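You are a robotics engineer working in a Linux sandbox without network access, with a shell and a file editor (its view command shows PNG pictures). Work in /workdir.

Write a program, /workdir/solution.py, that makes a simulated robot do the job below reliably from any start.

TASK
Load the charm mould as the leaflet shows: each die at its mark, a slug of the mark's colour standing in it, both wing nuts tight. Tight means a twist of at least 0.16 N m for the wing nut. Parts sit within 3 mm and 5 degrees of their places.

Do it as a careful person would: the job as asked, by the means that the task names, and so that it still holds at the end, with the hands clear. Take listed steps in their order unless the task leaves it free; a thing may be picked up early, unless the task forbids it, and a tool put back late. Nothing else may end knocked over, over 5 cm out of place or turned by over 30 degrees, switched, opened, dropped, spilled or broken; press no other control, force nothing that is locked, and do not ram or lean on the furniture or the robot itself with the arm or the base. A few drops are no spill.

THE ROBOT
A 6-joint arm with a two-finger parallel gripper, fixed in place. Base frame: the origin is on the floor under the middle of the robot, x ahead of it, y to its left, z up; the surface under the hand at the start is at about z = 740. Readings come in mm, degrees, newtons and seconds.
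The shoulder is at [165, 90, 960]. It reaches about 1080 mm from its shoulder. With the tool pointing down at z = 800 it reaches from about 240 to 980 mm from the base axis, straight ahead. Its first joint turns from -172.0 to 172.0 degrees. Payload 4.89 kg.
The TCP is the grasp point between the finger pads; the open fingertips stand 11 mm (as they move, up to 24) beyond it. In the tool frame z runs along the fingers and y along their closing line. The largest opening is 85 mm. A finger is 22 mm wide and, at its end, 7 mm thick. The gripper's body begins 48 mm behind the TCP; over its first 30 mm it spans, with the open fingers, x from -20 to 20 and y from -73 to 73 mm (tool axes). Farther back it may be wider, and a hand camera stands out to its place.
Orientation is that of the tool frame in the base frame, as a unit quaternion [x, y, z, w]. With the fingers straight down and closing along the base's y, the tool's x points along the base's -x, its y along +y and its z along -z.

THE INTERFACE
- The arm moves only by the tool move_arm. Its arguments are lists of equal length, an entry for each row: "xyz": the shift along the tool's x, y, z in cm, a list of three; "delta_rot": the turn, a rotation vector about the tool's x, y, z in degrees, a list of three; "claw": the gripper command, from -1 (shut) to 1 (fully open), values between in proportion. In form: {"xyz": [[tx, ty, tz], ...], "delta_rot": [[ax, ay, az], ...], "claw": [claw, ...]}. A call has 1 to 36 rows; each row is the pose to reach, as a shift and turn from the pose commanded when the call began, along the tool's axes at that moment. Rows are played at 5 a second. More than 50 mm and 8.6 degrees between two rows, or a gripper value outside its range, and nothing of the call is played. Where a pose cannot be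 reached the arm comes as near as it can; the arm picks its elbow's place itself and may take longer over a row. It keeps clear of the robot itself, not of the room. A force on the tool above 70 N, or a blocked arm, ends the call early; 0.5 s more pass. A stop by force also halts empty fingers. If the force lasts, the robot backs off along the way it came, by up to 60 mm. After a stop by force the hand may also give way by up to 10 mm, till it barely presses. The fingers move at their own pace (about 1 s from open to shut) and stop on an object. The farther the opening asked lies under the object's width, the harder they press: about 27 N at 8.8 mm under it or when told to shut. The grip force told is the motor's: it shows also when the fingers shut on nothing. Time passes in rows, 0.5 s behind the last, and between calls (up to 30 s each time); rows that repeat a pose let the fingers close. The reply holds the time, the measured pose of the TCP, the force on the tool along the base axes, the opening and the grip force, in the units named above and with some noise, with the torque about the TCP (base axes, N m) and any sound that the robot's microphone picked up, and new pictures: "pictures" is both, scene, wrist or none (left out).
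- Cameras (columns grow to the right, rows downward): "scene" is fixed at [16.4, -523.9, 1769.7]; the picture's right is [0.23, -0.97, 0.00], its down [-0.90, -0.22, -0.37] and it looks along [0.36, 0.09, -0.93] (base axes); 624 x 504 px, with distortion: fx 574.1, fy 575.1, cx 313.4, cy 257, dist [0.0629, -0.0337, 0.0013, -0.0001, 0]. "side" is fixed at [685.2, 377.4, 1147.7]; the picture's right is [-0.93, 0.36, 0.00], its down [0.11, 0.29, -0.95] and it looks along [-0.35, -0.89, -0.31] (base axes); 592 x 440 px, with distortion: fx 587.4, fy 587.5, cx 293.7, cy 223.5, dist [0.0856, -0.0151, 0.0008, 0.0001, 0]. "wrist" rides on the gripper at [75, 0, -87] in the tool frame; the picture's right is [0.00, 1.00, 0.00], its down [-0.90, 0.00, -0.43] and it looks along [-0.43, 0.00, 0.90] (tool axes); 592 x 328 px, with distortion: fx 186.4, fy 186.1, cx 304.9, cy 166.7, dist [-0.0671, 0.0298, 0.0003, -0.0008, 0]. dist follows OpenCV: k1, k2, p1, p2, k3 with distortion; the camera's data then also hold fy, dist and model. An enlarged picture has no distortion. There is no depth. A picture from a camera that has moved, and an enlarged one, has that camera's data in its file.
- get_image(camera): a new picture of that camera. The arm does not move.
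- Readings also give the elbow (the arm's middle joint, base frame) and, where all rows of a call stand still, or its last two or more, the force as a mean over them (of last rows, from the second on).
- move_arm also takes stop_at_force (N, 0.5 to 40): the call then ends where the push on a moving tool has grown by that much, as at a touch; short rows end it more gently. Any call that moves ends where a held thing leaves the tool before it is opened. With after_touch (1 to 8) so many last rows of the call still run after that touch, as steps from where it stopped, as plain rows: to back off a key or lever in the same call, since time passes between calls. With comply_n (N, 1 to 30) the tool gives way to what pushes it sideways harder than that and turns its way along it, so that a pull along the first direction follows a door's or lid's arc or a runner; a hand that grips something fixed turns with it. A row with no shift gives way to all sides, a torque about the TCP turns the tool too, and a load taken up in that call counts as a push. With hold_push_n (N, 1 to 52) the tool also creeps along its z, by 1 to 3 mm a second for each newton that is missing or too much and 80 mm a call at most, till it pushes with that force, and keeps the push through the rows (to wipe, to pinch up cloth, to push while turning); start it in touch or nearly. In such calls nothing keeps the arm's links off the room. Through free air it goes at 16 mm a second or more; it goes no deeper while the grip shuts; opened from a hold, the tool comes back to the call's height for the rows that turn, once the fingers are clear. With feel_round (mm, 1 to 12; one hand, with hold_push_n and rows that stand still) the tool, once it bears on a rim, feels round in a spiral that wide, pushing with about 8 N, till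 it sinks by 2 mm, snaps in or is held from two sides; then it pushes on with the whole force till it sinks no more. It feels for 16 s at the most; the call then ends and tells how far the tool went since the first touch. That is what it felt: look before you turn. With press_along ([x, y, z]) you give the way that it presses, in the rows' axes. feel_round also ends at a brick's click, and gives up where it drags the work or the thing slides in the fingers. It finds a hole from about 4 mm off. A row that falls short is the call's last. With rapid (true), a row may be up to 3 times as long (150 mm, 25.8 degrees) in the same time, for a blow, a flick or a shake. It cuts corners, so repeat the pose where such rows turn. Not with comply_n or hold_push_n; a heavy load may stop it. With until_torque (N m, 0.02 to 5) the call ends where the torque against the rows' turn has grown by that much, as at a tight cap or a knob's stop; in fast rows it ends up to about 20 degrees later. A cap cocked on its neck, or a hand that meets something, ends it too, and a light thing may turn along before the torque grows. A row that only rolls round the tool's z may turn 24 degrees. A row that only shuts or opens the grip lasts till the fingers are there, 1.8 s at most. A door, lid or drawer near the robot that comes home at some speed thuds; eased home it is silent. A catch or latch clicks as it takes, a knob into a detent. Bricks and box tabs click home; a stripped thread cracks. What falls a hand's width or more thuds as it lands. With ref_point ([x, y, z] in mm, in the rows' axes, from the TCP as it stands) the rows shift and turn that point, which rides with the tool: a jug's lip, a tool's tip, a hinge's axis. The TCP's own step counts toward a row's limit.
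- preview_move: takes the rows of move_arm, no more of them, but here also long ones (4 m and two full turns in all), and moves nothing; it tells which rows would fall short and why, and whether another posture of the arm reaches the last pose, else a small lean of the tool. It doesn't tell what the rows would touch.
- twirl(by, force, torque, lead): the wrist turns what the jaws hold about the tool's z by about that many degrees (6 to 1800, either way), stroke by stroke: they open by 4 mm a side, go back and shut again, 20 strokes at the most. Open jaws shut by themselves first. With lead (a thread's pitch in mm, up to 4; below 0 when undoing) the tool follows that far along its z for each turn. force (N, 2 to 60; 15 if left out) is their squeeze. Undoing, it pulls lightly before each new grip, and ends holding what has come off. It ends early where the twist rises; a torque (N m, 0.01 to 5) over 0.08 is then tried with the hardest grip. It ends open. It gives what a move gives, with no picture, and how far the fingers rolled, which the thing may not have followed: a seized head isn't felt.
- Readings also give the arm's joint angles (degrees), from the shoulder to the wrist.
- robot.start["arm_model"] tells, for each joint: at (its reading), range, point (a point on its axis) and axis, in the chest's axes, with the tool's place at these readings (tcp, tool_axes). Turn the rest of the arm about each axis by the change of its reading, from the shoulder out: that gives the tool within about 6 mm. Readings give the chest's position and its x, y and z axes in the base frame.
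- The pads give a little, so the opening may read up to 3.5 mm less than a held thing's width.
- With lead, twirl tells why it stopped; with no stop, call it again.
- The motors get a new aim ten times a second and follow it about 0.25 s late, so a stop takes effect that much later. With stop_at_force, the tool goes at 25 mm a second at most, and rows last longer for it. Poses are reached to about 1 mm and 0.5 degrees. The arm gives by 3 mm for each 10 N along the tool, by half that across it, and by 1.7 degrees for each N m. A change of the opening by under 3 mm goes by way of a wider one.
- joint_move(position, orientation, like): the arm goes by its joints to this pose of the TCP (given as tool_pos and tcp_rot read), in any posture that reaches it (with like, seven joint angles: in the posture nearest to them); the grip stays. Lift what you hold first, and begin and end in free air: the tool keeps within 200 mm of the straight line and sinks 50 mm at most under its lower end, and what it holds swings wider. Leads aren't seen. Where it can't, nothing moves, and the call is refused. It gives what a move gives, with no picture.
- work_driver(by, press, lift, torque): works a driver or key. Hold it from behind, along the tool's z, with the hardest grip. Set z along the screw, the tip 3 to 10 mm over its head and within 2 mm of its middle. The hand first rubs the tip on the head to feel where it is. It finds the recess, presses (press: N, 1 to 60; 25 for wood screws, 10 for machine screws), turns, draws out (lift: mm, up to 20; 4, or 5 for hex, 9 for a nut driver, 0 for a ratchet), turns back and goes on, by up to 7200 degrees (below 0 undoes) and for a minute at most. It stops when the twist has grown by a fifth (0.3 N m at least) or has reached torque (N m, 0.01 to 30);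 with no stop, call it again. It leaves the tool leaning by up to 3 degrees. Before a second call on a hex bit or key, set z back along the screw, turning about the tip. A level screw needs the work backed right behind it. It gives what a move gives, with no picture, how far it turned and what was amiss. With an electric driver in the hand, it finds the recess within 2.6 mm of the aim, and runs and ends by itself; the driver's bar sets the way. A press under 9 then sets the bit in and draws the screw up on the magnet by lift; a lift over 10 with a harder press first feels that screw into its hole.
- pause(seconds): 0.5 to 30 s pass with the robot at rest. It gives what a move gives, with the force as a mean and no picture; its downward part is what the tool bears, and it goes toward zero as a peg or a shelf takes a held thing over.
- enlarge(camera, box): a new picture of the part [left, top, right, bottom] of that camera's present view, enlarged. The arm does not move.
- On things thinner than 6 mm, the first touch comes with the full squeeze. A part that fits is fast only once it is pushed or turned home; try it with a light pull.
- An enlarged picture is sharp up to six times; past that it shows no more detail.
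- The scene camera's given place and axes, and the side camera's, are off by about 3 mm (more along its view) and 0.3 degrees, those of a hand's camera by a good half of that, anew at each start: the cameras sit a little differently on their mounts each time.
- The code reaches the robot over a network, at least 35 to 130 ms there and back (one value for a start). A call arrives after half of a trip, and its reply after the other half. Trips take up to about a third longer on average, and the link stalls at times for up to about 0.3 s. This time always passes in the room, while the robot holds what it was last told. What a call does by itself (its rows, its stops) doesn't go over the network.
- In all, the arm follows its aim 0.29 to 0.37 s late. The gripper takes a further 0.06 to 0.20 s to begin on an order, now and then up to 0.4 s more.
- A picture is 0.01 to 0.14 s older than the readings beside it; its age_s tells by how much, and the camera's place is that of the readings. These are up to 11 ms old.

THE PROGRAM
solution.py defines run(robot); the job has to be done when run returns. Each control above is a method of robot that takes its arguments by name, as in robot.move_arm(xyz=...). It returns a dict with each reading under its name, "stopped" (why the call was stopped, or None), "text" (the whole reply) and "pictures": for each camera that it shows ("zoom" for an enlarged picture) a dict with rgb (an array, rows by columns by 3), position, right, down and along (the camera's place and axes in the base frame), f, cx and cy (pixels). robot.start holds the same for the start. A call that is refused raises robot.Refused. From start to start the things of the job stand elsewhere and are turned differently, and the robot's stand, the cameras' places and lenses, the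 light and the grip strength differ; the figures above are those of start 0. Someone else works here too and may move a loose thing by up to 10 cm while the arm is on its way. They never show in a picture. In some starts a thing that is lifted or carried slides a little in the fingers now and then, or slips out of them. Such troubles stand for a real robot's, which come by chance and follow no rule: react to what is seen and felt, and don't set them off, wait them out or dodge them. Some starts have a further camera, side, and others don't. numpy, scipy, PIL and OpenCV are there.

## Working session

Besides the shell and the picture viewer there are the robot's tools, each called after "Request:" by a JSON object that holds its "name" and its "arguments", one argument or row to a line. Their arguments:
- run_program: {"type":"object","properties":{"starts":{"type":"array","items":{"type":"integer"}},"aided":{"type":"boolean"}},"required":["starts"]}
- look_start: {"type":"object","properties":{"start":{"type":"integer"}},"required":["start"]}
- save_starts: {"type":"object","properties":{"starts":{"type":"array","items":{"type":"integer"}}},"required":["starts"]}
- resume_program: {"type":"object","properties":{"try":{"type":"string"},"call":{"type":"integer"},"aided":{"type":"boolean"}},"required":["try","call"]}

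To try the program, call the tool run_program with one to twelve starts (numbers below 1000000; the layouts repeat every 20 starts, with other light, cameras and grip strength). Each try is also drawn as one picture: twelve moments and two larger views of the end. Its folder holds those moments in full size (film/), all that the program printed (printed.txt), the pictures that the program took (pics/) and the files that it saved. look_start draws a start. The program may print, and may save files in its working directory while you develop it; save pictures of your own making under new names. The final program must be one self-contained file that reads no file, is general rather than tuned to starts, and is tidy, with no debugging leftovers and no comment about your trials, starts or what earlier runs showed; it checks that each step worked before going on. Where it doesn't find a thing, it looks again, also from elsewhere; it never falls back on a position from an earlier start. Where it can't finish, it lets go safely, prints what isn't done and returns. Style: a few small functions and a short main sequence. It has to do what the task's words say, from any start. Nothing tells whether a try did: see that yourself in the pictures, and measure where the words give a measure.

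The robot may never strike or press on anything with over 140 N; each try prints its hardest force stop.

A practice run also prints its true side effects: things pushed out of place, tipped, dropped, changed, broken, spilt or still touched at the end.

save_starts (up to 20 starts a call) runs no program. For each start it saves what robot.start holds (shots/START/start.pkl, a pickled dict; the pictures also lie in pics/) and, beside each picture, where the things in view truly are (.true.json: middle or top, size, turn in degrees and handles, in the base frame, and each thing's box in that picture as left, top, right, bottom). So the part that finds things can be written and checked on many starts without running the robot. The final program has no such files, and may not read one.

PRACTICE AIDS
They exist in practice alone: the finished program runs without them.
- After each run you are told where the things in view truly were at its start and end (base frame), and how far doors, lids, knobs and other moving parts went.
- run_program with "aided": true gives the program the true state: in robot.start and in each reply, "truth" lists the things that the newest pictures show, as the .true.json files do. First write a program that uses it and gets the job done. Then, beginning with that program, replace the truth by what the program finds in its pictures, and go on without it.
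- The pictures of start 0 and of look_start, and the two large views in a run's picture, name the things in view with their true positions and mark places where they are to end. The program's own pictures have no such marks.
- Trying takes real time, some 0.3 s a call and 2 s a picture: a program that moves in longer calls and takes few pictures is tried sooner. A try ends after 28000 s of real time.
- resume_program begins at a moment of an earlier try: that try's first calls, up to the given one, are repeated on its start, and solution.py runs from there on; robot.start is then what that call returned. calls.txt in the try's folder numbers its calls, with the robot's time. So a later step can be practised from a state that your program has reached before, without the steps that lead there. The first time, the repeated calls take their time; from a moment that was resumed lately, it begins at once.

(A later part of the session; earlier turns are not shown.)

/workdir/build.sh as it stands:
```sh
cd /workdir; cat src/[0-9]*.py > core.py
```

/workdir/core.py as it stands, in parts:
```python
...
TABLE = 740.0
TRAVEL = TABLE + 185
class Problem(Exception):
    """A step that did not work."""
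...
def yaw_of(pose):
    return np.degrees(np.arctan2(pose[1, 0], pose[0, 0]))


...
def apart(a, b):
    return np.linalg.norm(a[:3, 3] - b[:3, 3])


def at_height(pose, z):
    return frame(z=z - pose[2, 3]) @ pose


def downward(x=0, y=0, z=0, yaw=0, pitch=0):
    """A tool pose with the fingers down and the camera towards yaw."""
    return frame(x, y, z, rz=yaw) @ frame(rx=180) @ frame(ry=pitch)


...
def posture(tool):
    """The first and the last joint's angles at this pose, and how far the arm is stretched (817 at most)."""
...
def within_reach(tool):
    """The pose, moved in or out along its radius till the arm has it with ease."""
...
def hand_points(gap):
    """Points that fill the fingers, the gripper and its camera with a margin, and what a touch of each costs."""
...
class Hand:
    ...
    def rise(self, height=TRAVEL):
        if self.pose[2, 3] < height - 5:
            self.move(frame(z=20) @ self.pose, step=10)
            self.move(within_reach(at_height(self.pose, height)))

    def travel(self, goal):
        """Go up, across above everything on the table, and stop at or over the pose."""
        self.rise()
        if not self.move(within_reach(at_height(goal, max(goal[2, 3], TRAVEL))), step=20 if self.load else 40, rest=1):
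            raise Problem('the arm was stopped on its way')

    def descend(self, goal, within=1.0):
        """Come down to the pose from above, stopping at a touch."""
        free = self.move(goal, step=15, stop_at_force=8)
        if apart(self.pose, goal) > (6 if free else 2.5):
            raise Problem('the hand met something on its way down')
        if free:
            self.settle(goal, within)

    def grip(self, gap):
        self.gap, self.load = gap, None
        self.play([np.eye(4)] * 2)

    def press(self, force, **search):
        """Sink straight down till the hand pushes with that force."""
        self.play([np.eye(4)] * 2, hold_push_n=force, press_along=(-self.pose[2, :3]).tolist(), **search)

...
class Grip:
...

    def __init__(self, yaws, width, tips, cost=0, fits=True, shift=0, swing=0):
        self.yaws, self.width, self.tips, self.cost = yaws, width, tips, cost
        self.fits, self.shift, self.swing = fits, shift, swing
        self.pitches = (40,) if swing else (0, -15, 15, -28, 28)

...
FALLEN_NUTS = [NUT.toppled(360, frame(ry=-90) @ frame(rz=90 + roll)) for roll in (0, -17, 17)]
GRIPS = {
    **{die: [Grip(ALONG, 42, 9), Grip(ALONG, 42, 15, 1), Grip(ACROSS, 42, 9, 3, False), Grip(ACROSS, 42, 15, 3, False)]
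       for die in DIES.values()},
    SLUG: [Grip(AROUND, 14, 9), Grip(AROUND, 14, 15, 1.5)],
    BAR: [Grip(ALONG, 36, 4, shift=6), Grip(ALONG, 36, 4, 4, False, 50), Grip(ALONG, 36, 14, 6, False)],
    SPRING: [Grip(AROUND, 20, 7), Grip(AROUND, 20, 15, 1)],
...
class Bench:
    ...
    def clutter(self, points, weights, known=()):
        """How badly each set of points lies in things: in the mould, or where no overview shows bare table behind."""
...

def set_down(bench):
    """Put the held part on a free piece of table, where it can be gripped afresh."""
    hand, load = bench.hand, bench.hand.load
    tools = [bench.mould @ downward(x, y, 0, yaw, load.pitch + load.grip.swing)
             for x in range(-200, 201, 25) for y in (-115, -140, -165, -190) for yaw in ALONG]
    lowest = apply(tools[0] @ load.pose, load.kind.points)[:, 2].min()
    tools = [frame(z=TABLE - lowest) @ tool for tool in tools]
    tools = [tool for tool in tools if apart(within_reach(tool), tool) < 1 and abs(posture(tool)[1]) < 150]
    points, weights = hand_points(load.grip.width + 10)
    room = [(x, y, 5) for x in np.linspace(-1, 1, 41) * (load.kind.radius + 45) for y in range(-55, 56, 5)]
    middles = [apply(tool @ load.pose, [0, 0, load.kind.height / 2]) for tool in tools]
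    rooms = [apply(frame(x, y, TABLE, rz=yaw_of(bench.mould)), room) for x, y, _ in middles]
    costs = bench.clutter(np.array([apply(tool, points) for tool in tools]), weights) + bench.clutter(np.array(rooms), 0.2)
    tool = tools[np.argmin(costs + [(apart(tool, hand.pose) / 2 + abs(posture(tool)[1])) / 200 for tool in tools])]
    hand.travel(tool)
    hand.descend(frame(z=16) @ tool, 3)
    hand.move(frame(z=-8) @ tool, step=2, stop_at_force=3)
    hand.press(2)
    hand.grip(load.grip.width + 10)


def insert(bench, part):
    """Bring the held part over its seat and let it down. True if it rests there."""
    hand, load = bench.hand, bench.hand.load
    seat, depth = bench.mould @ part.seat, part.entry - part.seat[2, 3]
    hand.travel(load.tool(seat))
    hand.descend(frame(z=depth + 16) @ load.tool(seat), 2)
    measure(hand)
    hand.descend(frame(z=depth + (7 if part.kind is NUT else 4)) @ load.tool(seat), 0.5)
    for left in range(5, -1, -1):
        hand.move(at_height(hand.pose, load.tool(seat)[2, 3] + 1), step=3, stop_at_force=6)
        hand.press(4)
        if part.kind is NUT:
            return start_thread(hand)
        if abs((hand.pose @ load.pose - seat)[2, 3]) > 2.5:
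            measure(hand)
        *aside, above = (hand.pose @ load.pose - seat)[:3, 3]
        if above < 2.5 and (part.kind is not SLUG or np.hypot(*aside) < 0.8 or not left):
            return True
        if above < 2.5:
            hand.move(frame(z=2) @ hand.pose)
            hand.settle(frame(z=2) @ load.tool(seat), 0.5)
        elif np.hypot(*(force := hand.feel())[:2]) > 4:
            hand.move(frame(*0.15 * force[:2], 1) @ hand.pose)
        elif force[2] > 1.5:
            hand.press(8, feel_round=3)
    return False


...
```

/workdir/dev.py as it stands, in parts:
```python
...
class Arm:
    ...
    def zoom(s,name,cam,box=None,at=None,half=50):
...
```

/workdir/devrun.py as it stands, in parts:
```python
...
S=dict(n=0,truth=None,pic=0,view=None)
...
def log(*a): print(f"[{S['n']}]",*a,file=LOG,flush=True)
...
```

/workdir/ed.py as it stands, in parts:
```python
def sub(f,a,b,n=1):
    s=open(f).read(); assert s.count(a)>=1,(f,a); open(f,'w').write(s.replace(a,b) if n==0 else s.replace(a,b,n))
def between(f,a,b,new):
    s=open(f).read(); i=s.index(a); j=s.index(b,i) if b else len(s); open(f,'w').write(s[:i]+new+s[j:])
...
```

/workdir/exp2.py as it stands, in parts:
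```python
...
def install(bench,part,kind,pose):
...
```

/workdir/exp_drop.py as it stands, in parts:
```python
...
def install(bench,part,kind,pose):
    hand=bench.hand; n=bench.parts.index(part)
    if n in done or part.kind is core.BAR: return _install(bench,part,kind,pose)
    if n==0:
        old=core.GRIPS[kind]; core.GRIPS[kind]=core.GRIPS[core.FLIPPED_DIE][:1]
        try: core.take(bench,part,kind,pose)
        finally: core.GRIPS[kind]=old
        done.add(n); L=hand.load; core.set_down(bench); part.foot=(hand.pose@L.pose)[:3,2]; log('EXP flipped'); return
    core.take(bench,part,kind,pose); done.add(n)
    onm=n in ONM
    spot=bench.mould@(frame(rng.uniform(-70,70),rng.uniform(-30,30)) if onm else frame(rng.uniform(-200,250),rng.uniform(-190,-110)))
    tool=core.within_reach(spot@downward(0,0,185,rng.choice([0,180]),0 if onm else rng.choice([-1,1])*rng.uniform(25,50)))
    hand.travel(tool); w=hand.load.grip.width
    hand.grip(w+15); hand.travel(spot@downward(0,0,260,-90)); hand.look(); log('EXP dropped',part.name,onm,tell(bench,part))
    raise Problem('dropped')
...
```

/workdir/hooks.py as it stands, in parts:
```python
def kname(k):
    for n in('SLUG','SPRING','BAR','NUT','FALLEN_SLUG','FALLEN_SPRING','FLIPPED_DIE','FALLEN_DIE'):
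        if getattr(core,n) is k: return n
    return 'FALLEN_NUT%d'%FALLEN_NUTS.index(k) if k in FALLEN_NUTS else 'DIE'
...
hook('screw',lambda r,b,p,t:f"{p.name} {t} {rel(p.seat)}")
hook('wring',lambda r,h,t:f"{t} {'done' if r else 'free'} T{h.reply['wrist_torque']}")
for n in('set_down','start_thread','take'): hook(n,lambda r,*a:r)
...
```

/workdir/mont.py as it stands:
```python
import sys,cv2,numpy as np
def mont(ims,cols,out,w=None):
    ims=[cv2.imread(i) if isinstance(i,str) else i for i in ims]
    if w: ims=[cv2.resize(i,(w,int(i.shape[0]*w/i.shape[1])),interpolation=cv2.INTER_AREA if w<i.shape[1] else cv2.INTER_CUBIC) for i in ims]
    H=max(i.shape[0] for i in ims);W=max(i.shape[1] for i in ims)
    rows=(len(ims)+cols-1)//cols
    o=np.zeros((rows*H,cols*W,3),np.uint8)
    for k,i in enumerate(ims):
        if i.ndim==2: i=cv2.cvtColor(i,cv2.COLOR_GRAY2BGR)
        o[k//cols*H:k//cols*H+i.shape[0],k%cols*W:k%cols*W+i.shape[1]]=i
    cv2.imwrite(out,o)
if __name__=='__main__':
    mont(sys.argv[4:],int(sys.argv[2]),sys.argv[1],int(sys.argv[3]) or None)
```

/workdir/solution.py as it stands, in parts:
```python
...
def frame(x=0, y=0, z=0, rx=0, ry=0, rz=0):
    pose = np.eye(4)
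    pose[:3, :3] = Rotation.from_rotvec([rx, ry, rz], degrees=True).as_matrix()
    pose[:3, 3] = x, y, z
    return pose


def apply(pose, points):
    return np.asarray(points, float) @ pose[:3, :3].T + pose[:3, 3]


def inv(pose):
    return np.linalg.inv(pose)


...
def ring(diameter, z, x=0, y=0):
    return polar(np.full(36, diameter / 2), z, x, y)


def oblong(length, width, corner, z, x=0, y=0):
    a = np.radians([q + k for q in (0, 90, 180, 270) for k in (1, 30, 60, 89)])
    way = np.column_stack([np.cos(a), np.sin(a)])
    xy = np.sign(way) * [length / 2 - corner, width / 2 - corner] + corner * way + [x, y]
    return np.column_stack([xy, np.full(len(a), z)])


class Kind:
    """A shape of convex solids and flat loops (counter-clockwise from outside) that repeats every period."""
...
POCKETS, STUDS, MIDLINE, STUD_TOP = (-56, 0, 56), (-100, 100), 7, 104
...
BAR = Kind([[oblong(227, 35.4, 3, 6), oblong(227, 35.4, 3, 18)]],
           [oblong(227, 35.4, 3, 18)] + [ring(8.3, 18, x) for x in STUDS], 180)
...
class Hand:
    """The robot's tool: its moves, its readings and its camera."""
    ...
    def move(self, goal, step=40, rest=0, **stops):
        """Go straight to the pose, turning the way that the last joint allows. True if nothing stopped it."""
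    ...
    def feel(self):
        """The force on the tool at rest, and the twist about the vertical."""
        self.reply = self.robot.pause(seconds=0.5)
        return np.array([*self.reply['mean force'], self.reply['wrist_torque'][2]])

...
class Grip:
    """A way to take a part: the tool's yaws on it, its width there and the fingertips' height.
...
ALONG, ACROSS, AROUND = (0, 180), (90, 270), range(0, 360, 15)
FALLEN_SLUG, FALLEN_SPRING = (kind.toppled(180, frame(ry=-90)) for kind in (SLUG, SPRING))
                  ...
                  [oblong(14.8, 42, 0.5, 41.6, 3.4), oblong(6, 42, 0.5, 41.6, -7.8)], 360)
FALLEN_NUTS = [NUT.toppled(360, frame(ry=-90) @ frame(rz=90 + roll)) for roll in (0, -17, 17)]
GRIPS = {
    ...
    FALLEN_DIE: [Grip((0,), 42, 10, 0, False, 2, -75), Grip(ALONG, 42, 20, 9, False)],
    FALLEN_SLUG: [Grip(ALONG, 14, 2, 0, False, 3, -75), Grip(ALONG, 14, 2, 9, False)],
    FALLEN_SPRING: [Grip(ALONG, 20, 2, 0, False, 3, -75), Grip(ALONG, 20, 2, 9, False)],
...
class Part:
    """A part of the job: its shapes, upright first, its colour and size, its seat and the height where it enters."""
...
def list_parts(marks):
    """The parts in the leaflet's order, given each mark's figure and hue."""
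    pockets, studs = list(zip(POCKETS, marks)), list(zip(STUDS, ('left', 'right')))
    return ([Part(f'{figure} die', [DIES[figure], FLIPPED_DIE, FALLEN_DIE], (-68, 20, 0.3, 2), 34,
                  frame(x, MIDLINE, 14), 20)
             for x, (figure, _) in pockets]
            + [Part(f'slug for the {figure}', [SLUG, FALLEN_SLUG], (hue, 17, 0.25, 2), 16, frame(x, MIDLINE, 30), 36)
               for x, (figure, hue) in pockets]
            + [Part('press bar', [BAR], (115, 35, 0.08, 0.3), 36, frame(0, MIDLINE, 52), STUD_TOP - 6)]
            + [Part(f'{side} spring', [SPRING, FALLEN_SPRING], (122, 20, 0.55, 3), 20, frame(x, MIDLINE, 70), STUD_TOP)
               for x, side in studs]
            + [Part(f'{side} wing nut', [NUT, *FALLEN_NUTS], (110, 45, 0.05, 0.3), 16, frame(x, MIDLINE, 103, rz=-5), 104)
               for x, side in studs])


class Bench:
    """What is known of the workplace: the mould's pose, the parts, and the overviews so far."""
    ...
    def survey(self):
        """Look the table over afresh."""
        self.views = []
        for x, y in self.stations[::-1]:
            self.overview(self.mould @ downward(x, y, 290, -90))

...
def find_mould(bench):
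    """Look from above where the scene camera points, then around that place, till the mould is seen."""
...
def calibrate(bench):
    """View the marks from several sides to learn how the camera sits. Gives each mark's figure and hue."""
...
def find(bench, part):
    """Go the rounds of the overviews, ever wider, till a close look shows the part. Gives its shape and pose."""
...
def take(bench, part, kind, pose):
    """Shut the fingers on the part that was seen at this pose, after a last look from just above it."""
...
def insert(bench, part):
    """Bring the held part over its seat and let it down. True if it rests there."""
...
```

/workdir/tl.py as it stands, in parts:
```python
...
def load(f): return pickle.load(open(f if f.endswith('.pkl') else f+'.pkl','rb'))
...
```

```bash
cd /workdir; python3 - <<'EOF'
import json,glob
L=open('runs/020_start211/calls.txt').read().splitlines()
print(';'.join(L[335:385]))
fs=sorted(glob.glob('runs/020_start211/pics/*zoom.json'))
print([ (f.split('/')[-1][:3],[round(x) for x in json.load(open(f))['position']]) for f in fs if 335<int(f.split('/')[-1][:3])<420])
EOF
```

```text
336 610.2 s move_arm;337 610.2 s enlarge;338 610.4 s enlarge;339 610.5 s enlarge;340 610.8 s enlarge;341 610.9 s enlarge;342 613.1 s move_arm;343 613.2 s enlarge;344 617.0 s enlarge;345 617.4 s enlarge;346 617.8 s enlarge;347 620.0 s move_arm;348 620.1 s enlarge;349 627.1 s move_arm;350 627.1 s enlarge;351 632.2 s move_arm;352 632.3 s enlarge;353 639.1 s move_arm;354 639.1 s enlarge;355 643.0 s enlarge;356 645.4 s move_arm;357 651.0 s move_arm;358 651.0 s enlarge;359 652.8 s move_arm;360 654.1 s move_arm;361 657.0 s move_arm;362 657.0 s enlarge;363 659.2 s move_arm;364 659.3 s enlarge;365 662.3 s move_arm;366 662.3 s enlarge;367 664.3 s move_arm;368 664.3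 s enlarge;369 666.5 s move_arm;370 666.6 s enlarge;371 666.8 s enlarge;372 666.9 s enlarge;373 667.0 s enlarge;374 667.1 s enlarge;375 669.4 s move_arm;376 669.4 s enlarge;377 675.1 s enlarge;378 675.5 s enlarge;379 675.9 s enlarge;380 678.4 s move_arm;381 678.5 s enlarge;382 685.5 s move_arm;383 685.7 s enlarge;384 691.8 s move_arm;385 691.9 s enlarge
[('338', [389, -19, 897]), ('346', [611, 15, 913]), ('356', [529, -4, 1012]), ('357', [529, -4, 1012]), ('358', [529, -4, 1012]), ('359', [529, -4, 1012]), ('361', [439, 146, 1118]), ('363', [641, 145, 1116]), ('364', [641, 145, 1116]), ('367', [746, -1, 891]), ('376', [638, -234, 1117]), ('378', [439, -233, 1116]), ('380', [436, 147, 1117]), ('382', [640, 145, 1116]), ('384', [528, -4, 1012]), ('385', [529, -4, 1012]), ('386', [529, -4, 1012]), ('387', [529, -4, 1012]), ('388', [529, -4, 1012]), ('390', [640, 146, 1117]), ('391', [640, 146, 1116]), ('392', [640, 146, 1116]), ('393', [640, 146, 1116]), ('395', [440, 146, 1117]), ('398', [439, -235, 1116]), ('400', [639, -233, 1116]), ('402', [620, 4, 1118]), ('403', [620, 4, 1118]), ('406', [711, 3, 892]), ('410', [639, -236, 1116]), ('412', [438, -232, 1118]), ('415', [442, 146, 1117]), ('417', [639, 146, 1118]), ('419', [530, -5, 1011])]
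```

```bash
cd /workdir; sed -n '296,336p' runs/020_start211/calls.txt | tr '\n' ';'; python3 mont.py v/a.png 2 1200 runs/020_start211/pics/{367,402,403,406}_zoom.png
```

```text
296 544.1 s move_arm;297 545.4 s move_arm;298 546.9 s move_arm;299 549.6 s move_arm;300 554.4 s move_arm;301 554.4 s enlarge;302 555.8 s move_arm;303 556.7 s move_arm;304 558.0 s move_arm;305 559.1 s move_arm;306 560.7 s move_arm;307 562.0 s move_arm;308 563.3 s move_arm;309 566.7 s move_arm;310 566.7 s enlarge;311 566.9 s enlarge;312 567.0 s enlarge;313 567.0 s enlarge;314 569.2 s move_arm;315 569.3 s enlarge;316 575.3 s move_arm;317 575.4 s enlarge;318 578.6 s enlarge;319 582.0 s move_arm;320 587.5 s move_arm;321 587.6 s enlarge;322 589.5 s move_arm;323 590.9 s move_arm;324 592.7 s move_arm;325 594.0 s move_arm;326 596.0 s move_arm;327 597.7 s move_arm;328 600.7 s move_arm;329 600.7 s enlarge;330 602.7 s move_arm;331 602.7 s enlarge;332 605.7 s move_arm;333 605.8 s enlarge;334 607.9 s move_arm;335 608.0 s enlarge;336 610.2 s move_arm;
```

View /workdir/v/a.png

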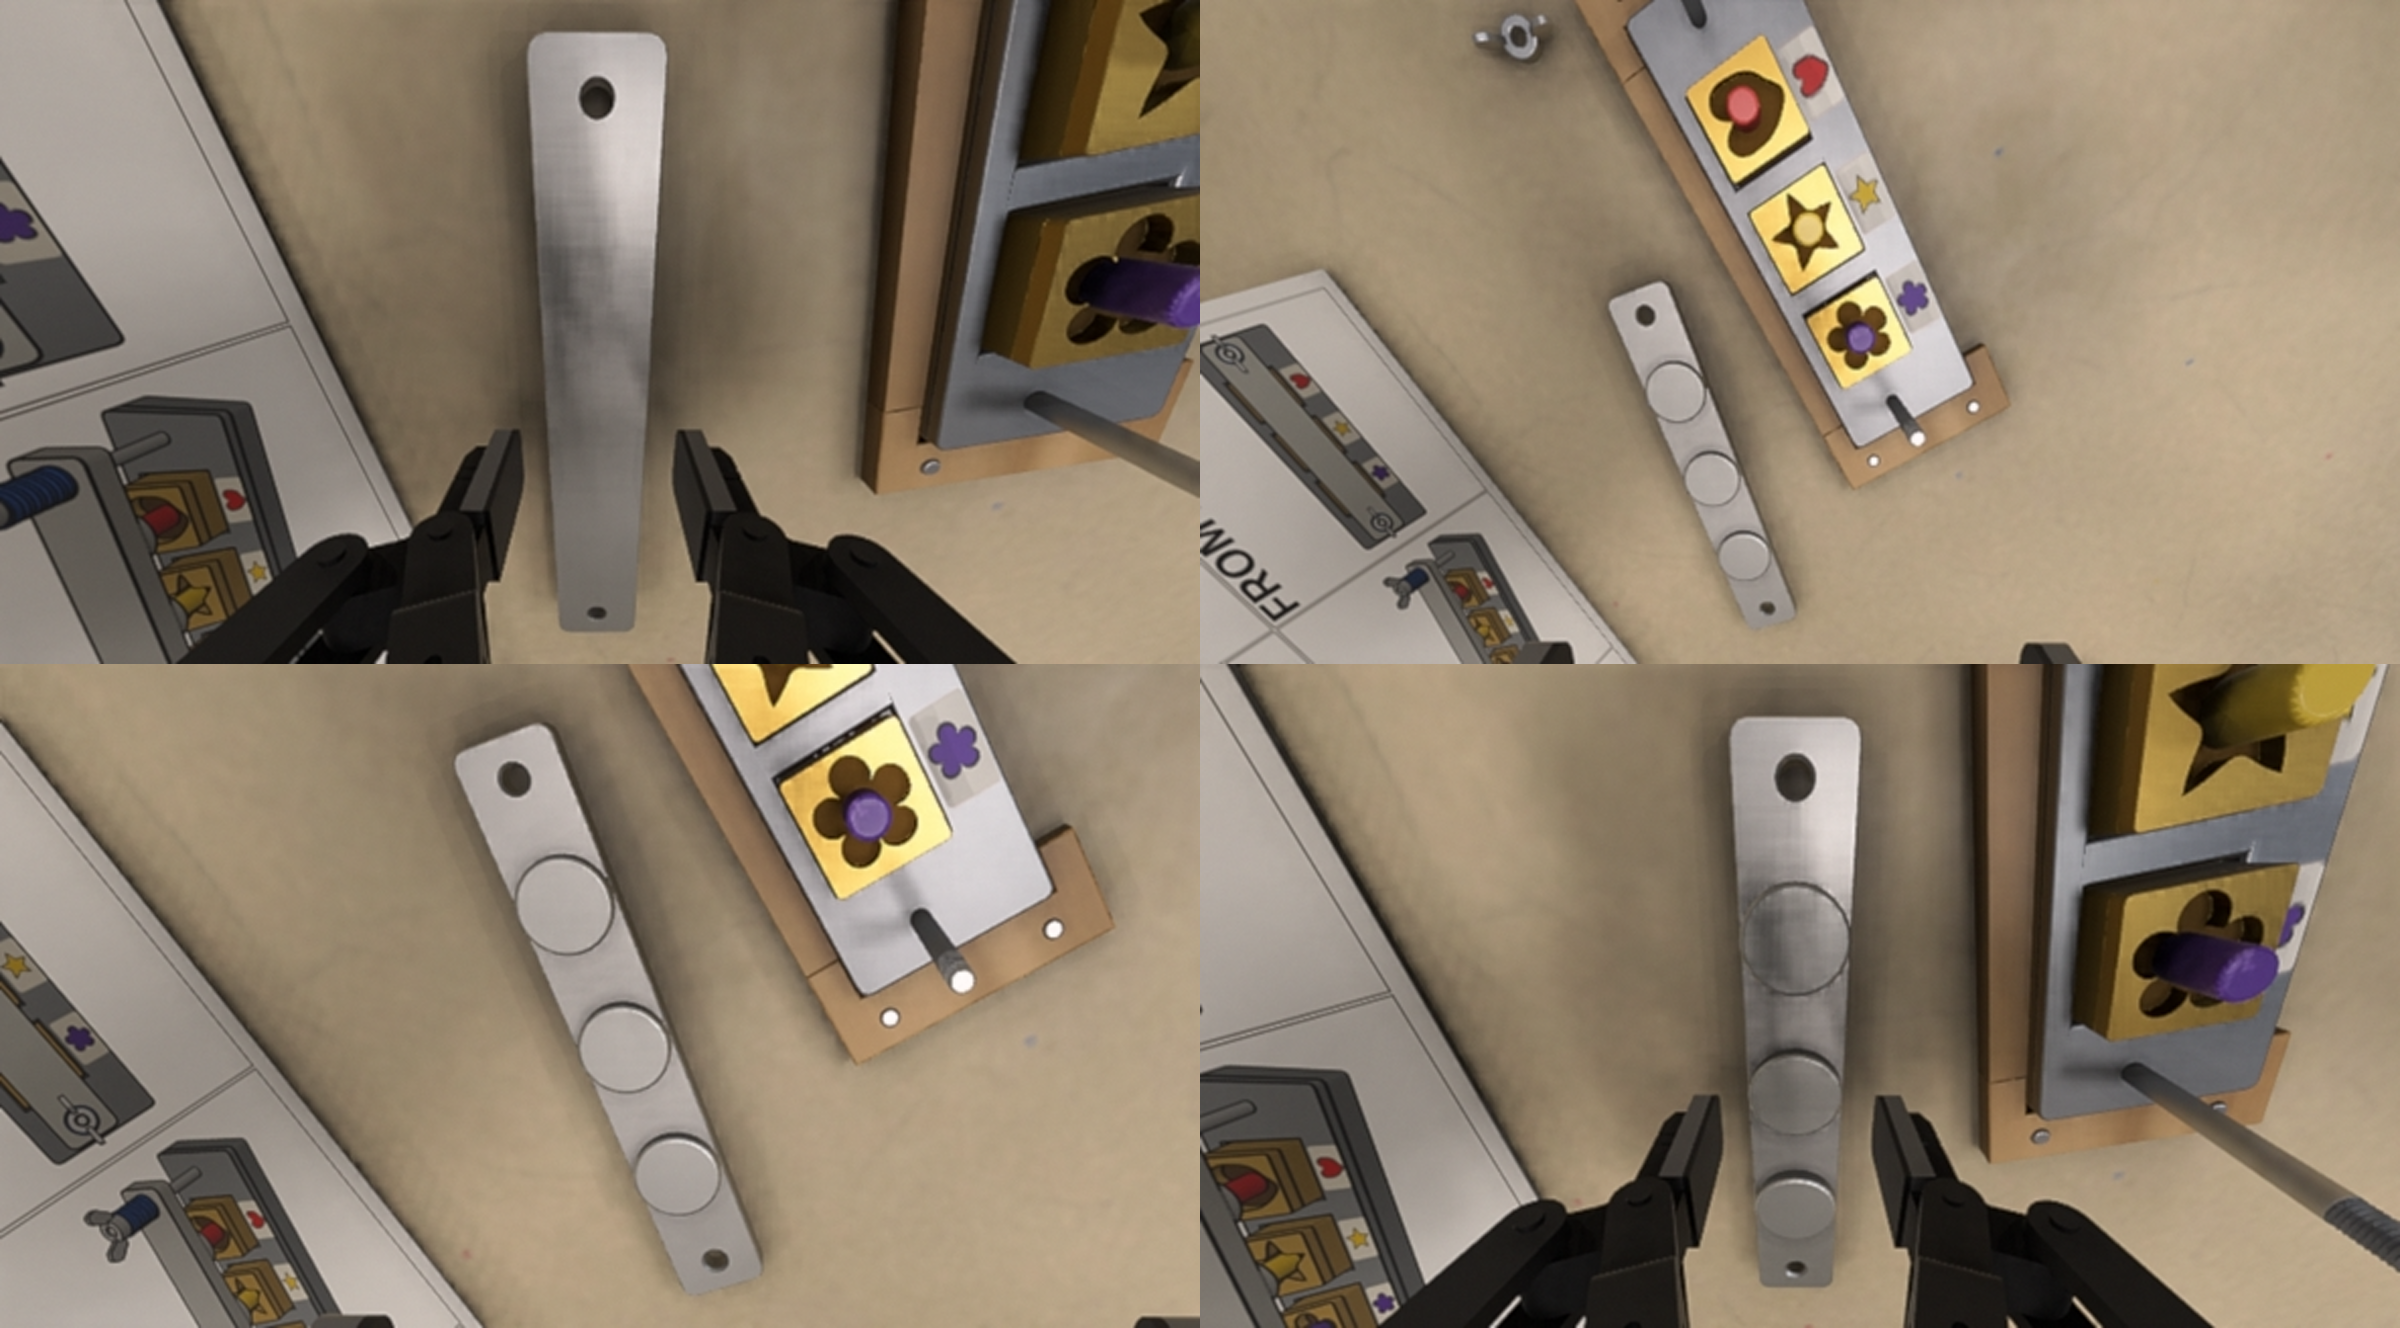

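```bash
cd /workdir; grep -n -A12 "choose_grip BAR" runs/019_start101/log.txt | cut -c1-170 | head -16; grep -n -B3 -A6 "measure BAR" runs/019_start101/log.txt | cut -c1-170 | head -12
```

```text
246:[244] choose_grip BAR w36 tips 4 fits True roll 56 stretch 759 lean 0 at [-26. 159.   0.] cpu 0.2
247-    [245] move_arm 10 {} t390.7 [660.6, -623.4, 924.3] j6 56.0 F[0.1, -0.1, -0.9] T[-0.02, 0.02, 0.03] g46.5 
248-    [246] move_arm 9 {'stop_at_force': 8} t396.3 [662.8, -625.7, 803.6] j6 56.0 F[0.2, -0.8, 0.3] T[0.03, 0.0, 0.01] g46.5 
249-[247] look_closely press bar sure BAR [ 659.   -630.31  740.      0.      0.     68.93] sc [1.11] truth press bar d=[-0.6   0.17  0.01] yaw -0.1 tilt 0 est 0.0 cpu 0.
250-    [248] move_arm 2 {'stop_at_force': 8} t398.3 [661.4, -624.1, 784.4] j6 55.9 F[0.3, 0.5, 0.2] T[0.03, -0.01, -0.03] g46.5 
251-    [249] move_arm 2 {'stop_at_force': 8} t399.8 [662.4, -624.2, 769.9] j6 56.5 F[0.9, -0.7, 0.1] T[0.03, 0.01, 0.04] g46.5 
252-    [250] move_arm 1 {'stop_at_force': 8} t400.8 [661.2, -624.3, 766.5] j6 55.9 F[-0.3, 0.4, -0.3] T[-0.01, 0.0, -0.03] g46.5 
253-    [251] move_arm 2 {} t402.6 [661.2, -624.3, 766.7] j6 55.9 F[0.34, -0.11, 0.18] T[-0.2, 0.07, 0.01] g36.1 
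254-[251] take None cpu 0.5
255-    [252] move_arm 3 {} t404.0 [660.2, -625.9, 786.0] j6 55.8 F[-0.1, -0.3, -3.5] T[0.01, 0.01, 0.0] g36.1 
256-    [253] move_arm 4 {} t405.6 [657.4, -626.8, 922.5] j6 55.6 F[-0.4, 0.6, -2.8] T[0.02, -0.01, 0.01] g36.1 
257-    [254] move_arm 9 {} t408.2 [542.7, -534.1, 925.8] j6 76.1 F[0.1, 0.4, -2.3] T[0.01, -0.03, 0.01] g36.1 
258-    [255] move_arm 4 {'stop_at_force': 8} t410.8 [536.7, -536.6, 879.7] j6 76.0 F[-0.4, 0.8, -3.2] T[0.01, 0.02, 0.01] g36.1 
256-    [253] move_arm 4 {} t405.6 [657.4, -626.8, 922.5] j6 55.6 F[-0.4, 0.6, -2.8] T[0.02, -0.01, 0.01] g36.1 
257-    [254] move_arm 9 {} t408.2 [542.7, -534.1, 925.8] j6 76.1 F[0.1, 0.4, -2.3] T[0.01, -0.03, 0.01] g36.1 
258-    [255] move_arm 4 {'stop_at_force': 8} t410.8 [536.7, -536.6, 879.7] j6 76.0 F[-0.4, 0.8, -3.2] T[0.01, 0.02, 0.01] g36.1 
259:[256] measure BAR change [-0.  -0.3  0.4  0. ] 0.49 truth press bar d=[-0.65 -0.5  -1.35] yaw -0.2 tilt 0 est 0.0
260-    [257] move_arm 1 {'stop_at_force': 8} t412.4 [538.6, -537.9, 869.9] j6 75.6 F[-0.2, -0.2, -3.0] T[0.01, -0.02, -0.01] g36.1 
261-    [258] move_arm 1 {'stop_at_force': 8} t413.4 [537.6, -537.5, 869.0] j6 76.1 F[0.0, -0.2, -2.9] T[-0.01, 0.01, 0.02] g36.1 
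262-    [259] move_arm 17 {'stop_at_force': 6} t417.6 [537.8, -536.7, 820.1] j6 75.9 F[0.9, 0.1, -2.7] T[-0.01, -0.04, 0.08] g36.1 
263-    [260] move_arm 2 {'hold_push_n': 4, 'press_along': [-0.0007670542221441504, 0.0018457242220343618, 0.9999980024629633]} t418.8 [537.4, -536.5, 818.3] j6 75.9 F[0.
264-[260] insert press bar True cpu 0.3
265-    [261] move_arm 2 {} t420.6 [537.5, -536.5, 818.4] j6 75.9 F[0.24, -0.36, -0.49] T[-0.06, 0.0, -0.01] g44.2 
```

```bash
cd /workdir; cat ed.py; python3 - <<'EOF'
from ed import *
sub(F,"FALLEN_NUTS = [","FLIPPED_BAR = Kind([[oblong(227, 35.4, 3, z) for z in (0, 12)]], [oblong(227, 35.4, 3, 12)]\n                   + [ring(8.3, 12, x) for x in STUDS] + [ring(33.6, 18, x) for x in POCKETS], 180)\nFALLEN_NUTS = [")
sub(F,"    FALLEN_SLUG: [","    FLIPPED_BAR: [Grip(ALONG, 36, 1.5, 0, False, 98), Grip(ALONG, 36, 3, 9, False)],\n    FALLEN_SLUG: [")
sub(F,"Part('press bar', [BAR],","Part('press bar', [BAR, FLIPPED_BAR],")
EOF
sh build.sh; sed -i "s/'FLIPPED_DIE','FALLEN_DIE')/'FLIPPED_DIE','FALLEN_DIE','FLIPPED_BAR')/" hooks.py
cat > res.py <<'EOF'
"helper for resumed runs"
import sys; sys.path.insert(0,"/workdir")
import devrun, core
from devrun import *
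def begin(robot,seated):
    robot.move_arm(xyz=[[0,0,0]]*2,delta_rot=[[0,0,0]]*2,claw=[1,1])
    r=dict(robot.move_arm(xyz=[[0,0,-4],[0,0,-8],[0,0,-8]],delta_rot=[[0,0,0]]*3,claw=[1]*3,pictures='both')); robot.start=r
    bench=core.Bench(core.Hand(robot)); bench.mould=core.find_mould(bench); bench.parts=core.list_parts(core.calibrate(bench))
    for p in bench.parts[:seated]: p.seated=True
    bench.survey(); return bench
def bt(bench,nm='bar'):
    bench.hand.robot.get_image(camera='scene'); return [(apply(inv(bench.mould),t['centre']).round(1).tolist(),t['tilt']) for t in S['truth'] if nm in t['name']]
EOF
cat > exp3.py <<'EOF'
from res import *
def main(robot):
    bench=begin(robot,6); hand=bench.hand; part=bench.parts[6]
    kind,pose=core.find(bench,part); core.take(bench,part,kind,pose)
    tool=hand.pose; bar=tool@hand.load.pose; out=tool[:3,0]*np.sign((tool-bar)[:3,3]@tool[:3,0]); out[2]=0
    def at(a): return frame(*211*(np.cos(np.radians(a))-1)*out[:2],211*np.sin(np.radians(a)))@tool
    for a in range(10,91,10):
        hand.move(at(a),step=12); log(a,hand.feel(),hand.reply['wrist_torque'],bt(bench))
    for a in range(80,0,-10):
        hand.move(at(a),step=12); log(a,hand.feel(),hand.reply['wrist_torque'],bt(bench))
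def run(robot): devrun.run(robot,main)
EOF
printf 'import sys; sys.path.insert(0,"/workdir")\nfrom exp3 import run\n' > solution.py
```

```text
def sub(f,a,b,n=1):
    s=open(f).read(); assert s.count(a)>=1,(f,a); open(f,'w').write(s.replace(a,b) if n==0 else s.replace(a,b,n))
def between(f,a,b,new):
    s=open(f).read(); i=s.index(a); j=s.index(b,i) if b else len(s); open(f,'w').write(s[:i]+new+s[j:])
G,SI,A,F,H=('src/1_geometry.py','src/2_sight.py','src/3_arm.py','src/4_find.py','src/5_handle.py')
```

Request:
{"name": "resume_program", "arguments": {
  "try": "020_start211",
  "call": 327,
  "aided": true
}}

```text
start 211: the program ran to its end; ended at 729 s after 98 calls; force stops 0; side effects: md bar is still touched; picture: runs/021_start211/film.png
truly, at the start (base frame, mm): flower die middle [639.0, 195.0, 751.0], turned -12.0 degrees; plastic slug middle [622.0, -244.0, 751.0], turned 116.0 degrees; star die middle [539.0, 249.0, 751.0], turned -96.0 degrees; plastic slug middle [570.0, -218.0, 751.0], turned -10.0 degrees; heart die middle [733.0, 285.0, 751.0], turned 162.0 degrees; plastic slug middle [442.0, -73.0, 751.0], turned 28.0 degrees; press bar middle [762.0, 77.0, 749.0], turned -102.0 degrees; die spring middle [621.0, -179.0, 752.0], turned 62.0 degrees; die spring middle [534.0, -288.0, 752.0], turned -39.0 degrees; wing nut middle [688.0, -145.0, 750.0], turned -18.0 degrees; wing nut middle [654.0, -335.0, 750.0], turned -81.0 degrees; mould base middle [603.0, -5.0, 792.0], turned -90.0 degrees
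truly, at the end (base frame, mm): flower die middle [609.0, 52.0, 765.0], turned -90.0 degrees; plastic slug middle [622.0, -244.0, 751.0], turned 116.0 degrees; star die middle [609.0, -4.0, 765.0], turned -90.0 degrees; plastic slug middle [570.0, -218.0, 751.0], turned -10.0 degrees; heart die middle [736.0, 281.0, 751.0], turned 163.0 degrees; plastic slug middle [442.0, -73.0, 751.0], turned 28.0 degrees; press bar middle [764.0, 79.0, 786.0], turned -102.0 degrees; die spring middle [621.0, -179.0, 752.0], turned 62.0 degrees; die spring middle [534.0, -288.0, 752.0], turned -39.0 degrees; wing nut middle [688.0, -145.0, 750.0], turned -18.0 degrees; wing nut middle [654.0, -335.0, 750.0], turned -81.0 degrees; leaflet middle [951.0, 85.0, 873.0], turned -92.0 degrees; mould base middle [602.0, -5.0, 792.0], turned -90.0 degrees; tall stem middle [800.0, 303.0, 818.0], turned -90.0 degrees; short stem middle [800.0, 349.0, 798.0], turned -90.0 degrees; ladybird middle [650.0, 350.0, 746.0], turned -60.0 degrees
```

```bash
cd /workdir; cat > exp3.py <<'EOF'
from res import *
def main(robot):
    bench=core.Bench(core.Hand(robot)); bench.mould=core.find_mould(bench); bench.parts=core.list_parts(core.calibrate(bench)); bench.survey()
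    hand=bench.hand; part=bench.parts[6]
    core.GRIPS[BAR]=[Grip(ALONG,36,7.5,0,False,98)]
    kind,pose=core.find(bench,part); core.take(bench,part,kind,pose)
    tool=hand.pose; bar=tool@hand.load.pose; out=tool[:3,0]*np.sign((tool-bar)[:3,3]@tool[:3,0]); out[2]=0
    def at(a): return frame(*211*(np.cos(np.radians(a))-1)*out[:2],211*np.sin(np.radians(a)))@tool
    for a in range(10,91,10):
        hand.move(at(a),step=12); log(a,hand.feel(),hand.reply['wrist_torque'],bt(bench))
    for a in range(80,0,-10):
        hand.move(at(a),step=12); log(a,hand.feel(),hand.reply['wrist_torque'],bt(bench))
def run(robot): devrun.run(robot,main)
EOF
```

```text
(no output)
```

Request:
{"name": "run_program", "arguments": {
  "starts": [3,9],
  "aided": true
}}

```text
start 3: the program ran to its end; ended at 120 s after 97 calls; force stops 0; side effects: md bar is still touched; picture: runs/022_start3/film.png
truly, at the start (base frame, mm): flower die middle [464.0, 229.0, 751.0], turned -41.0 degrees; plastic slug middle [443.0, -171.0, 751.0], turned 32.0 degrees; star die middle [422.0, 32.0, 751.0], turned -94.0 degrees; plastic slug middle [486.0, -21.0, 751.0], turned -169.0 degrees; heart die middle [590.0, 250.0, 751.0], turned 138.0 degrees; plastic slug middle [479.0, -63.0, 751.0], turned -109.0 degrees; press bar middle [706.0, 45.0, 749.0], turned -90.0 degrees; die spring middle [709.0, -121.0, 752.0], turned 130.0 degrees; die spring middle [646.0, 161.0, 752.0], turned 67.0 degrees; wing nut middle [670.0, -177.0, 750.0], turned -43.0 degrees; wing nut middle [693.0, -290.0, 750.0], turned -149.0 degrees; mould base middle [553.0, 45.0, 792.0], turned -90.0 degrees
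truly, at the end (base frame, mm): flower die middle [464.0, 229.0, 751.0], turned -41.0 degrees; plastic slug middle [443.0, -171.0, 751.0], turned 32.0 degrees; star die middle [422.0, 32.0, 751.0], turned -94.0 degrees; plastic slug middle [486.0, -21.0, 751.0], turned -169.0 degrees; heart die middle [590.0, 250.0, 751.0], turned 138.0 degrees; plastic slug middle [479.0, -63.0, 751.0], turned -109.0 degrees; press bar middle [706.0, 46.0, 764.0], turned -90.0 degrees; die spring middle [709.0, -121.0, 752.0], turned 130.0 degrees; die spring middle [646.0, 161.0, 752.0], turned 67.0 degrees; wing nut middle [670.0, -177.0, 750.0], turned -43.0 degrees; wing nut middle [693.0, -290.0, 750.0], turned -149.0 degrees; mould base middle [553.0, 45.0, 792.0], turned -90.0 degrees; leaflet middle [898.0, 111.0, 873.0], turned -91.0 degrees; tall stem middle [750.0, 353.0, 818.0], turned -90.0 degrees

start 9: the program ran to its end; ended at 119 s after 97 calls; force stops 0; side effects: md bar is still touched; picture: runs/022_start9/film.png
truly, at the start (base frame, mm): flower die middle [546.0, -269.0, 751.0], turned -76.0 degrees; plastic slug middle [431.0, -600.0, 751.0], turned -98.0 degrees; star die middle [634.0, -240.0, 751.0], turned -115.0 degrees; plastic slug middle [469.0, -662.0, 751.0], turned 52.0 degrees; heart die middle [673.0, -304.0, 751.0], turned -18.0 degrees; plastic slug middle [391.0, -485.0, 751.0], turned -3.0 degrees; press bar middle [671.0, -573.0, 749.0], turned -128.0 degrees; die spring middle [565.0, -583.0, 752.0], turned -111.0 degrees; die spring middle [425.0, -670.0, 752.0], turned 167.0 degrees; wing nut middle [395.0, -803.0, 750.0], turned -170.0 degrees; wing nut middle [362.0, -717.0, 750.0], turned 68.0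 degrees; flower centre middle [764.0, -198.0, 746.0], turned -135.0 degrees; mould base middle [529.0, -465.0, 792.0], turned -135.0 degrees; ladybird middle [813.0, -248.0, 746.0], turned -105.0 degrees; flower centre middle [813.0, -149.0, 746.0], turned -135.0 degrees; flower centre middle [863.0, -198.0, 746.0], turned -135.0 degrees
truly, at the end (base frame, mm): flower die middle [546.0, -269.0, 751.0], turned -76.0 degrees; plastic slug middle [431.0, -600.0, 751.0], turned -98.0 degrees; star die middle [634.0, -240.0, 751.0], turned -115.0 degrees; plastic slug middle [469.0, -662.0, 751.0], turned 52.0 degrees; heart die middle [673.0, -304.0, 751.0], turned -18.0 degrees; plastic slug middle [391.0, -485.0, 751.0], turned -3.0 degrees; press bar middle [669.0, -574.0, 765.0], turned -128.0 degrees; die spring middle [565.0, -583.0, 752.0], turned -111.0 degrees; die spring middle [425.0, -670.0, 752.0], turned 167.0 degrees; wing nut middle [395.0, -803.0, 750.0], turned -170.0 degrees; wing nut middle [362.0, -717.0, 750.0], turned 68.0 degrees; tall stem middle [886.0, -387.0, 818.0], turned -135.0 degrees; leaflet middle [769.0, -708.0, 873.0], turned -139.0 degrees; mould base middle [529.0, -465.0, 792.0], turned -135.0 degrees; short stem middle [918.0, -354.0, 798.0], turned -135.0 degrees; ladybird middle [813.0, -248.0, 746.0], turned -105.0 degrees
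```

```bash
cd /workdir; for s in 3 9; do grep -A200 choose_grip runs/022_start$s/log.txt | grep -v "^    " | cut -c1-150; done
```

```text
[39] choose_grip BAR w36 tips 7.5 fits False roll -106 stretch 537 lean 0 at [ -2. 152.   0.] cpu 0.0
[43] look_closely press bar weak BAR [706.8   44.85 740.     0.     0.    90.2 ] sc [0.8] truth press bar d=[ 0.26 -0.    0.15] yaw 0.2 tilt 0 est 0.0
[46] take None cpu 0.5
[49] 10 [-0.13  0.04 -2.58  0.01] [-0.14, 0.01, 0.01] [([-2.4, 152.3, 25.0], 11)]
[52] 20 [ 0.01  0.28 -2.07  0.02] [-0.03, 0.01, 0.02] [([-4.4, 153.3, 44.0], 21)]
[55] 30 [-0.11  0.16 -2.28  0.01] [-0.14, -0.03, 0.01] [([-15.4, 152.2, 61.0], 31)]
[58] 40 [ 0.03  0.09 -2.44 -0.01] [-0.09, -0.01, -0.01] [([-24.4, 153.2, 76.0], 40)]
[61] 50 [ 0.15 -0.11 -2.5   0.01] [-0.08, -0.02, 0.01] [([-37.4, 152.2, 89.0], 50)]
[64] 60 [ 0.23  0.13 -2.21 -0.02] [-0.06, -0.06, -0.02] [([-53.4, 152.1, 100.0], 60)]
[67] 70 [-0.08  0.01 -2.92 -0.02] [-0.16, -0.01, -0.02] [([-84.4, 152.0, 116.0], 60)]
[70] 80 [ 0.23  0.01 -2.93 -0.03] [-0.13, 0.0, -0.03] [([-121.4, 150.9, 125.0], 60)]
[73] 90 [-0.03 -0.12 -2.88 -0.01] [-0.14, 0.02, -0.01] [([-158.4, 152.8, 130.0], 60)]
[76] 80 [-0.14  0.19 -2.68  0.02] [-0.13, 0.05, 0.02] [([-122.4, 152.9, 124.0], 61)]
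[79] 70 [-0.08 -0.08 -2.92  0.01] [-0.11, -0.01, 0.01] [([-83.4, 153.0, 115.0], 61)]
[82] 60 [ 0.02  0.25 -0.99  0.04] [0.16, -0.02, 0.04] [([-53.4, 151.1, 100.0], 60)]
[85] 50 [-0.61 -0.67  0.18  0.1 ] [0.1, 0.11, 0.1] [([-36.4, 152.2, 89.0], 50)]
[88] 40 [ 0.21 -1.05 -0.18 -0.04] [0.1, 0.02, -0.04] [([-24.4, 152.2, 76.0], 40)]
[91] 30 [-0.11 -0.53  0.    0.01] [0.15, 0.04, 0.01] [([-16.4, 152.2, 61.0], 31)]
[94] 20 [-0.31 -0.37 -0.63  0.09] [0.19, 0.06, 0.09] [([-5.4, 154.3, 44.0], 21)]
[97] 10 [ 0.57 -0.33 -0.69 -0.13] [0.17, -0.05, -0.13] [([-1.4, 152.3, 24.0], 11)]
[97] end real 114 cpu 13
[39] choose_grip BAR w36 tips 7.5 fits False roll 83 stretch 724 lean 0 at [-26. 175.  -0.] cpu 0.0
[43] look_closely press bar None BAR [ 672.47 -569.13  740.      0.      0.     51.68] sc [0.76] truth press bar d=[ 1.86  3.46 -0.01] yaw -0.3 tilt 0
[46] take None cpu 0.4
[49] 10 [-0.01 -0.11 -2.21  0.01] [0.11, -0.09, 0.01] [([-25.6, 177.4, 24.8], 11)]
[52] 20 [ 0.23 -0.05 -2.34 -0.02] [0.13, -0.06, -0.02] [([-20.7, 178.1, 43.8], 21)]
[55] 30 [-0.2  -0.29 -2.52  0.  ] [0.08, -0.06, 0.0] [([-11.5, 177.4, 59.8], 30)]
[58] 40 [ 0.1   0.09 -2.36 -0.03] [0.04, 0.06, -0.03] [([-0.9, 178.2, 75.8], 40)]
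[61] 50 [ 0.19  0.23 -2.31  0.01] [0.05, -0.06, 0.01] [([11.8, 182.5, 88.8], 50)]
[64] 60 [-0.12 -0.13 -2.5   0.02] [0.06, -0.07, 0.02] [([26.7, 183.3, 98.8], 59)]
[67] 70 [ 0.1   0.11 -3.04 -0.05] [0.09, -0.05, -0.05] [([45.1, 186.3, 106.8], 69)]
[70] 80 [-0.02  0.11 -2.93  0.01] [0.07, -0.07, 0.01] [([74.0, 190.0, 112.8], 72)]
[73] 90 [ 0.11 -0.01 -2.94  0.02] [0.03, -0.06, 0.02] [([110.1, 193.8, 118.8], 72)]
[76] 80 [-0.18  0.07 -3.18  0.  ] [0.04, -0.06, 0.0] [([73.3, 190.7, 112.8], 73)]
[79] 70 [-0.07 -0.31 -1.13  0.05] [-0.09, 0.02, 0.05] [([43.6, 186.3, 106.8], 68)]
[82] 60 [1.48 0.82 2.37 0.03] [-0.04, 0.01, 0.03] [([27.4, 184.1, 98.8], 59)]
[85] 50 [-0.32 -0.21 -1.61 -0.01] [-0.02, 0.09, -0.01] [([12.6, 180.4, 87.8], 49)]
[88] 40 [-0.58 -0.02 -1.51  0.  ] [-0.12, 0.11, 0.0] [([-0.2, 178.9, 75.8], 40)]
[91] 30 [-0.49 -0.41 -1.15  0.  ] [-0.13, 0.13, 0.0] [([-11.5, 177.4, 59.8], 30)]
[94] 20 [ 0.68  0.67 -0.72  0.01] [-0.1, 0.12, 0.01] [([-18.5, 177.4, 41.8], 20)]
[97] 10 [-0.46 -0.57 -1.17  0.01] [-0.12, 0.13, 0.01] [([-23.5, 176.7, 24.8], 11)]
[97] end real 112 cpu 13
```

```bash
cd /workdir; python3 - <<'EOF'
from ed import *
sub(F,"    FLIPPED_BAR: [Grip(ALONG, 36, 1.5, 0, False, 98), Grip(ALONG, 36, 3, 9, False)],","    FLIPPED_BAR: [BY_ITS_END, Grip(ALONG, 36, 3, 9, False)],")
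sub(F,"GRIPS = {","BY_ITS_END = Grip(ALONG, 36, 1.5, 0, False, 96)\nGRIPS = {")
between(H,"def set_down(bench):","def insert(",'''def free_place(bench):
    """The tool's pose that rests the held part on a free piece of table."""
    hand, load = bench.hand, bench.hand.load
    tools = [bench.mould @ downward(x, y, 0, yaw, load.pitch + load.grip.swing)
             for x in range(-200, 201, 25) for y in (-115, -140, -165, -190) for yaw in ALONG]
    lowest = apply(tools[0] @ load.pose, load.kind.points)[:, 2].min()
    tools = [frame(z=TABLE - lowest) @ tool for tool in tools]
    tools = [tool for tool in tools if apart(within_reach(tool), tool) < 1 and abs(posture(tool)[1]) < 150]
    points, weights = hand_points(load.grip.width + 10)
    room = [(x, y, 5) for x in np.linspace(-1, 1, 41) * (load.kind.radius + 45) for y in range(-55, 56, 5)]
    middles = [apply(tool @ load.pose, [0, 0, load.kind.height / 2]) for tool in tools]
    rooms = np.array([apply(frame(x, y, TABLE, rz=yaw_of(bench.mould)), room) for x, y, _ in middles])
    hands = np.array([apply(tool, points) for tool in tools])
    effort = [(apart(tool, hand.pose) / 2 + abs(posture(tool)[1])) / 200 for tool in tools]
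    return tools[np.argmin(bench.clutter(hands, weights) + bench.clutter(rooms, 0.2) + effort)]


def lay_over(bench):
    """Let the bar swing down from its held end, and lower it onto its other face. Gives the tool's last pose."""
    hand, load, length = bench.hand, bench.hand.load, 211
    load.pose = frame(z=2 * apply(load.gripped, [0, 0, 6])[2], ry=180) @ load.gripped
    tool = free_place(bench) @ frame(ry=-load.pitch)
    hand.move(within_reach(at_height(hand.pose, TRAVEL + length)), step=15)
    hand.travel(at_height(tool @ frame(length), TRAVEL + length))
    for angle in range(90, 0, -10):
        arc = frame(length * (1 - np.cos(np.radians(angle))), 0, -length * np.sin(np.radians(angle)) - 4)
        if not hand.move(tool @ arc @ frame(ry=angle / 2), step=15, stop_at_force=20):
            raise Problem('it met something as it was laid over')
    return tool


def set_down(bench):
    """Put the held part on the table, where it can be gripped afresh."""
    hand, load = bench.hand, bench.hand.load
    if load.grip is BY_ITS_END:
        tool = lay_over(bench)
    else:
        tool = free_place(bench)
        hand.travel(tool)
    hand.descend(frame(z=16) @ tool, 3)
    hand.move(frame(z=-8) @ tool, step=2, stop_at_force=3)
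    hand.press(2)
    hand.grip(load.grip.width + 10)


''')
sub(H,"free_place(bench) @ frame(ry=-load.pitch)","free_place(bench)")
sub(F,"        self.pitches = (40,) if swing else (0, -15, 15, -28, 28)","        self.pitches = pitches or ((40,) if swing else (0, -15, 15, -28, 28))")
sub(F,"shift=0, swing=0):","shift=0, swing=0, pitches=None):")
sub(F,"False, 96)","False, 96, pitches=(0,))")
EOF
sh build.sh
cat > exp3.py <<'EOF'
from res import *
def main(robot):
    bench=core.Bench(core.Hand(robot)); bench.mould=core.find_mould(bench); bench.parts=core.list_parts(core.calibrate(bench)); bench.survey()
    hand=bench.hand; part=bench.parts[6]
    old=core.GRIPS[BAR]; core.GRIPS[BAR]=[Grip(ALONG,36,7.5,0,False,96,pitches=(0,))]
    kind,pose=core.find(bench,part); core.take(bench,part,kind,pose); core.GRIPS[BAR]=old
    L=hand.load; L.grip=core.BY_ITS_END; L.gripped=L.gripped@frame(z=6); L.kind=Kind([[oblong(227,35.4,3,z) for z in(0,12)]],[],180)
    core.set_down(bench); hand.rise(); log('EXP flipped',bt(bench)); bench.survey()
    for _ in range(3):
        kind,pose=core.find(bench,part)
        if kind is BAR: break
        core.install(bench,part,kind,pose); hand.rise(); log('EXP now',bt(bench))
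    core.take(bench,part,kind,pose); core.set_down(bench); hand.rise()
def run(robot): devrun.run(robot,main)
EOF
```

```text
(no output)
```

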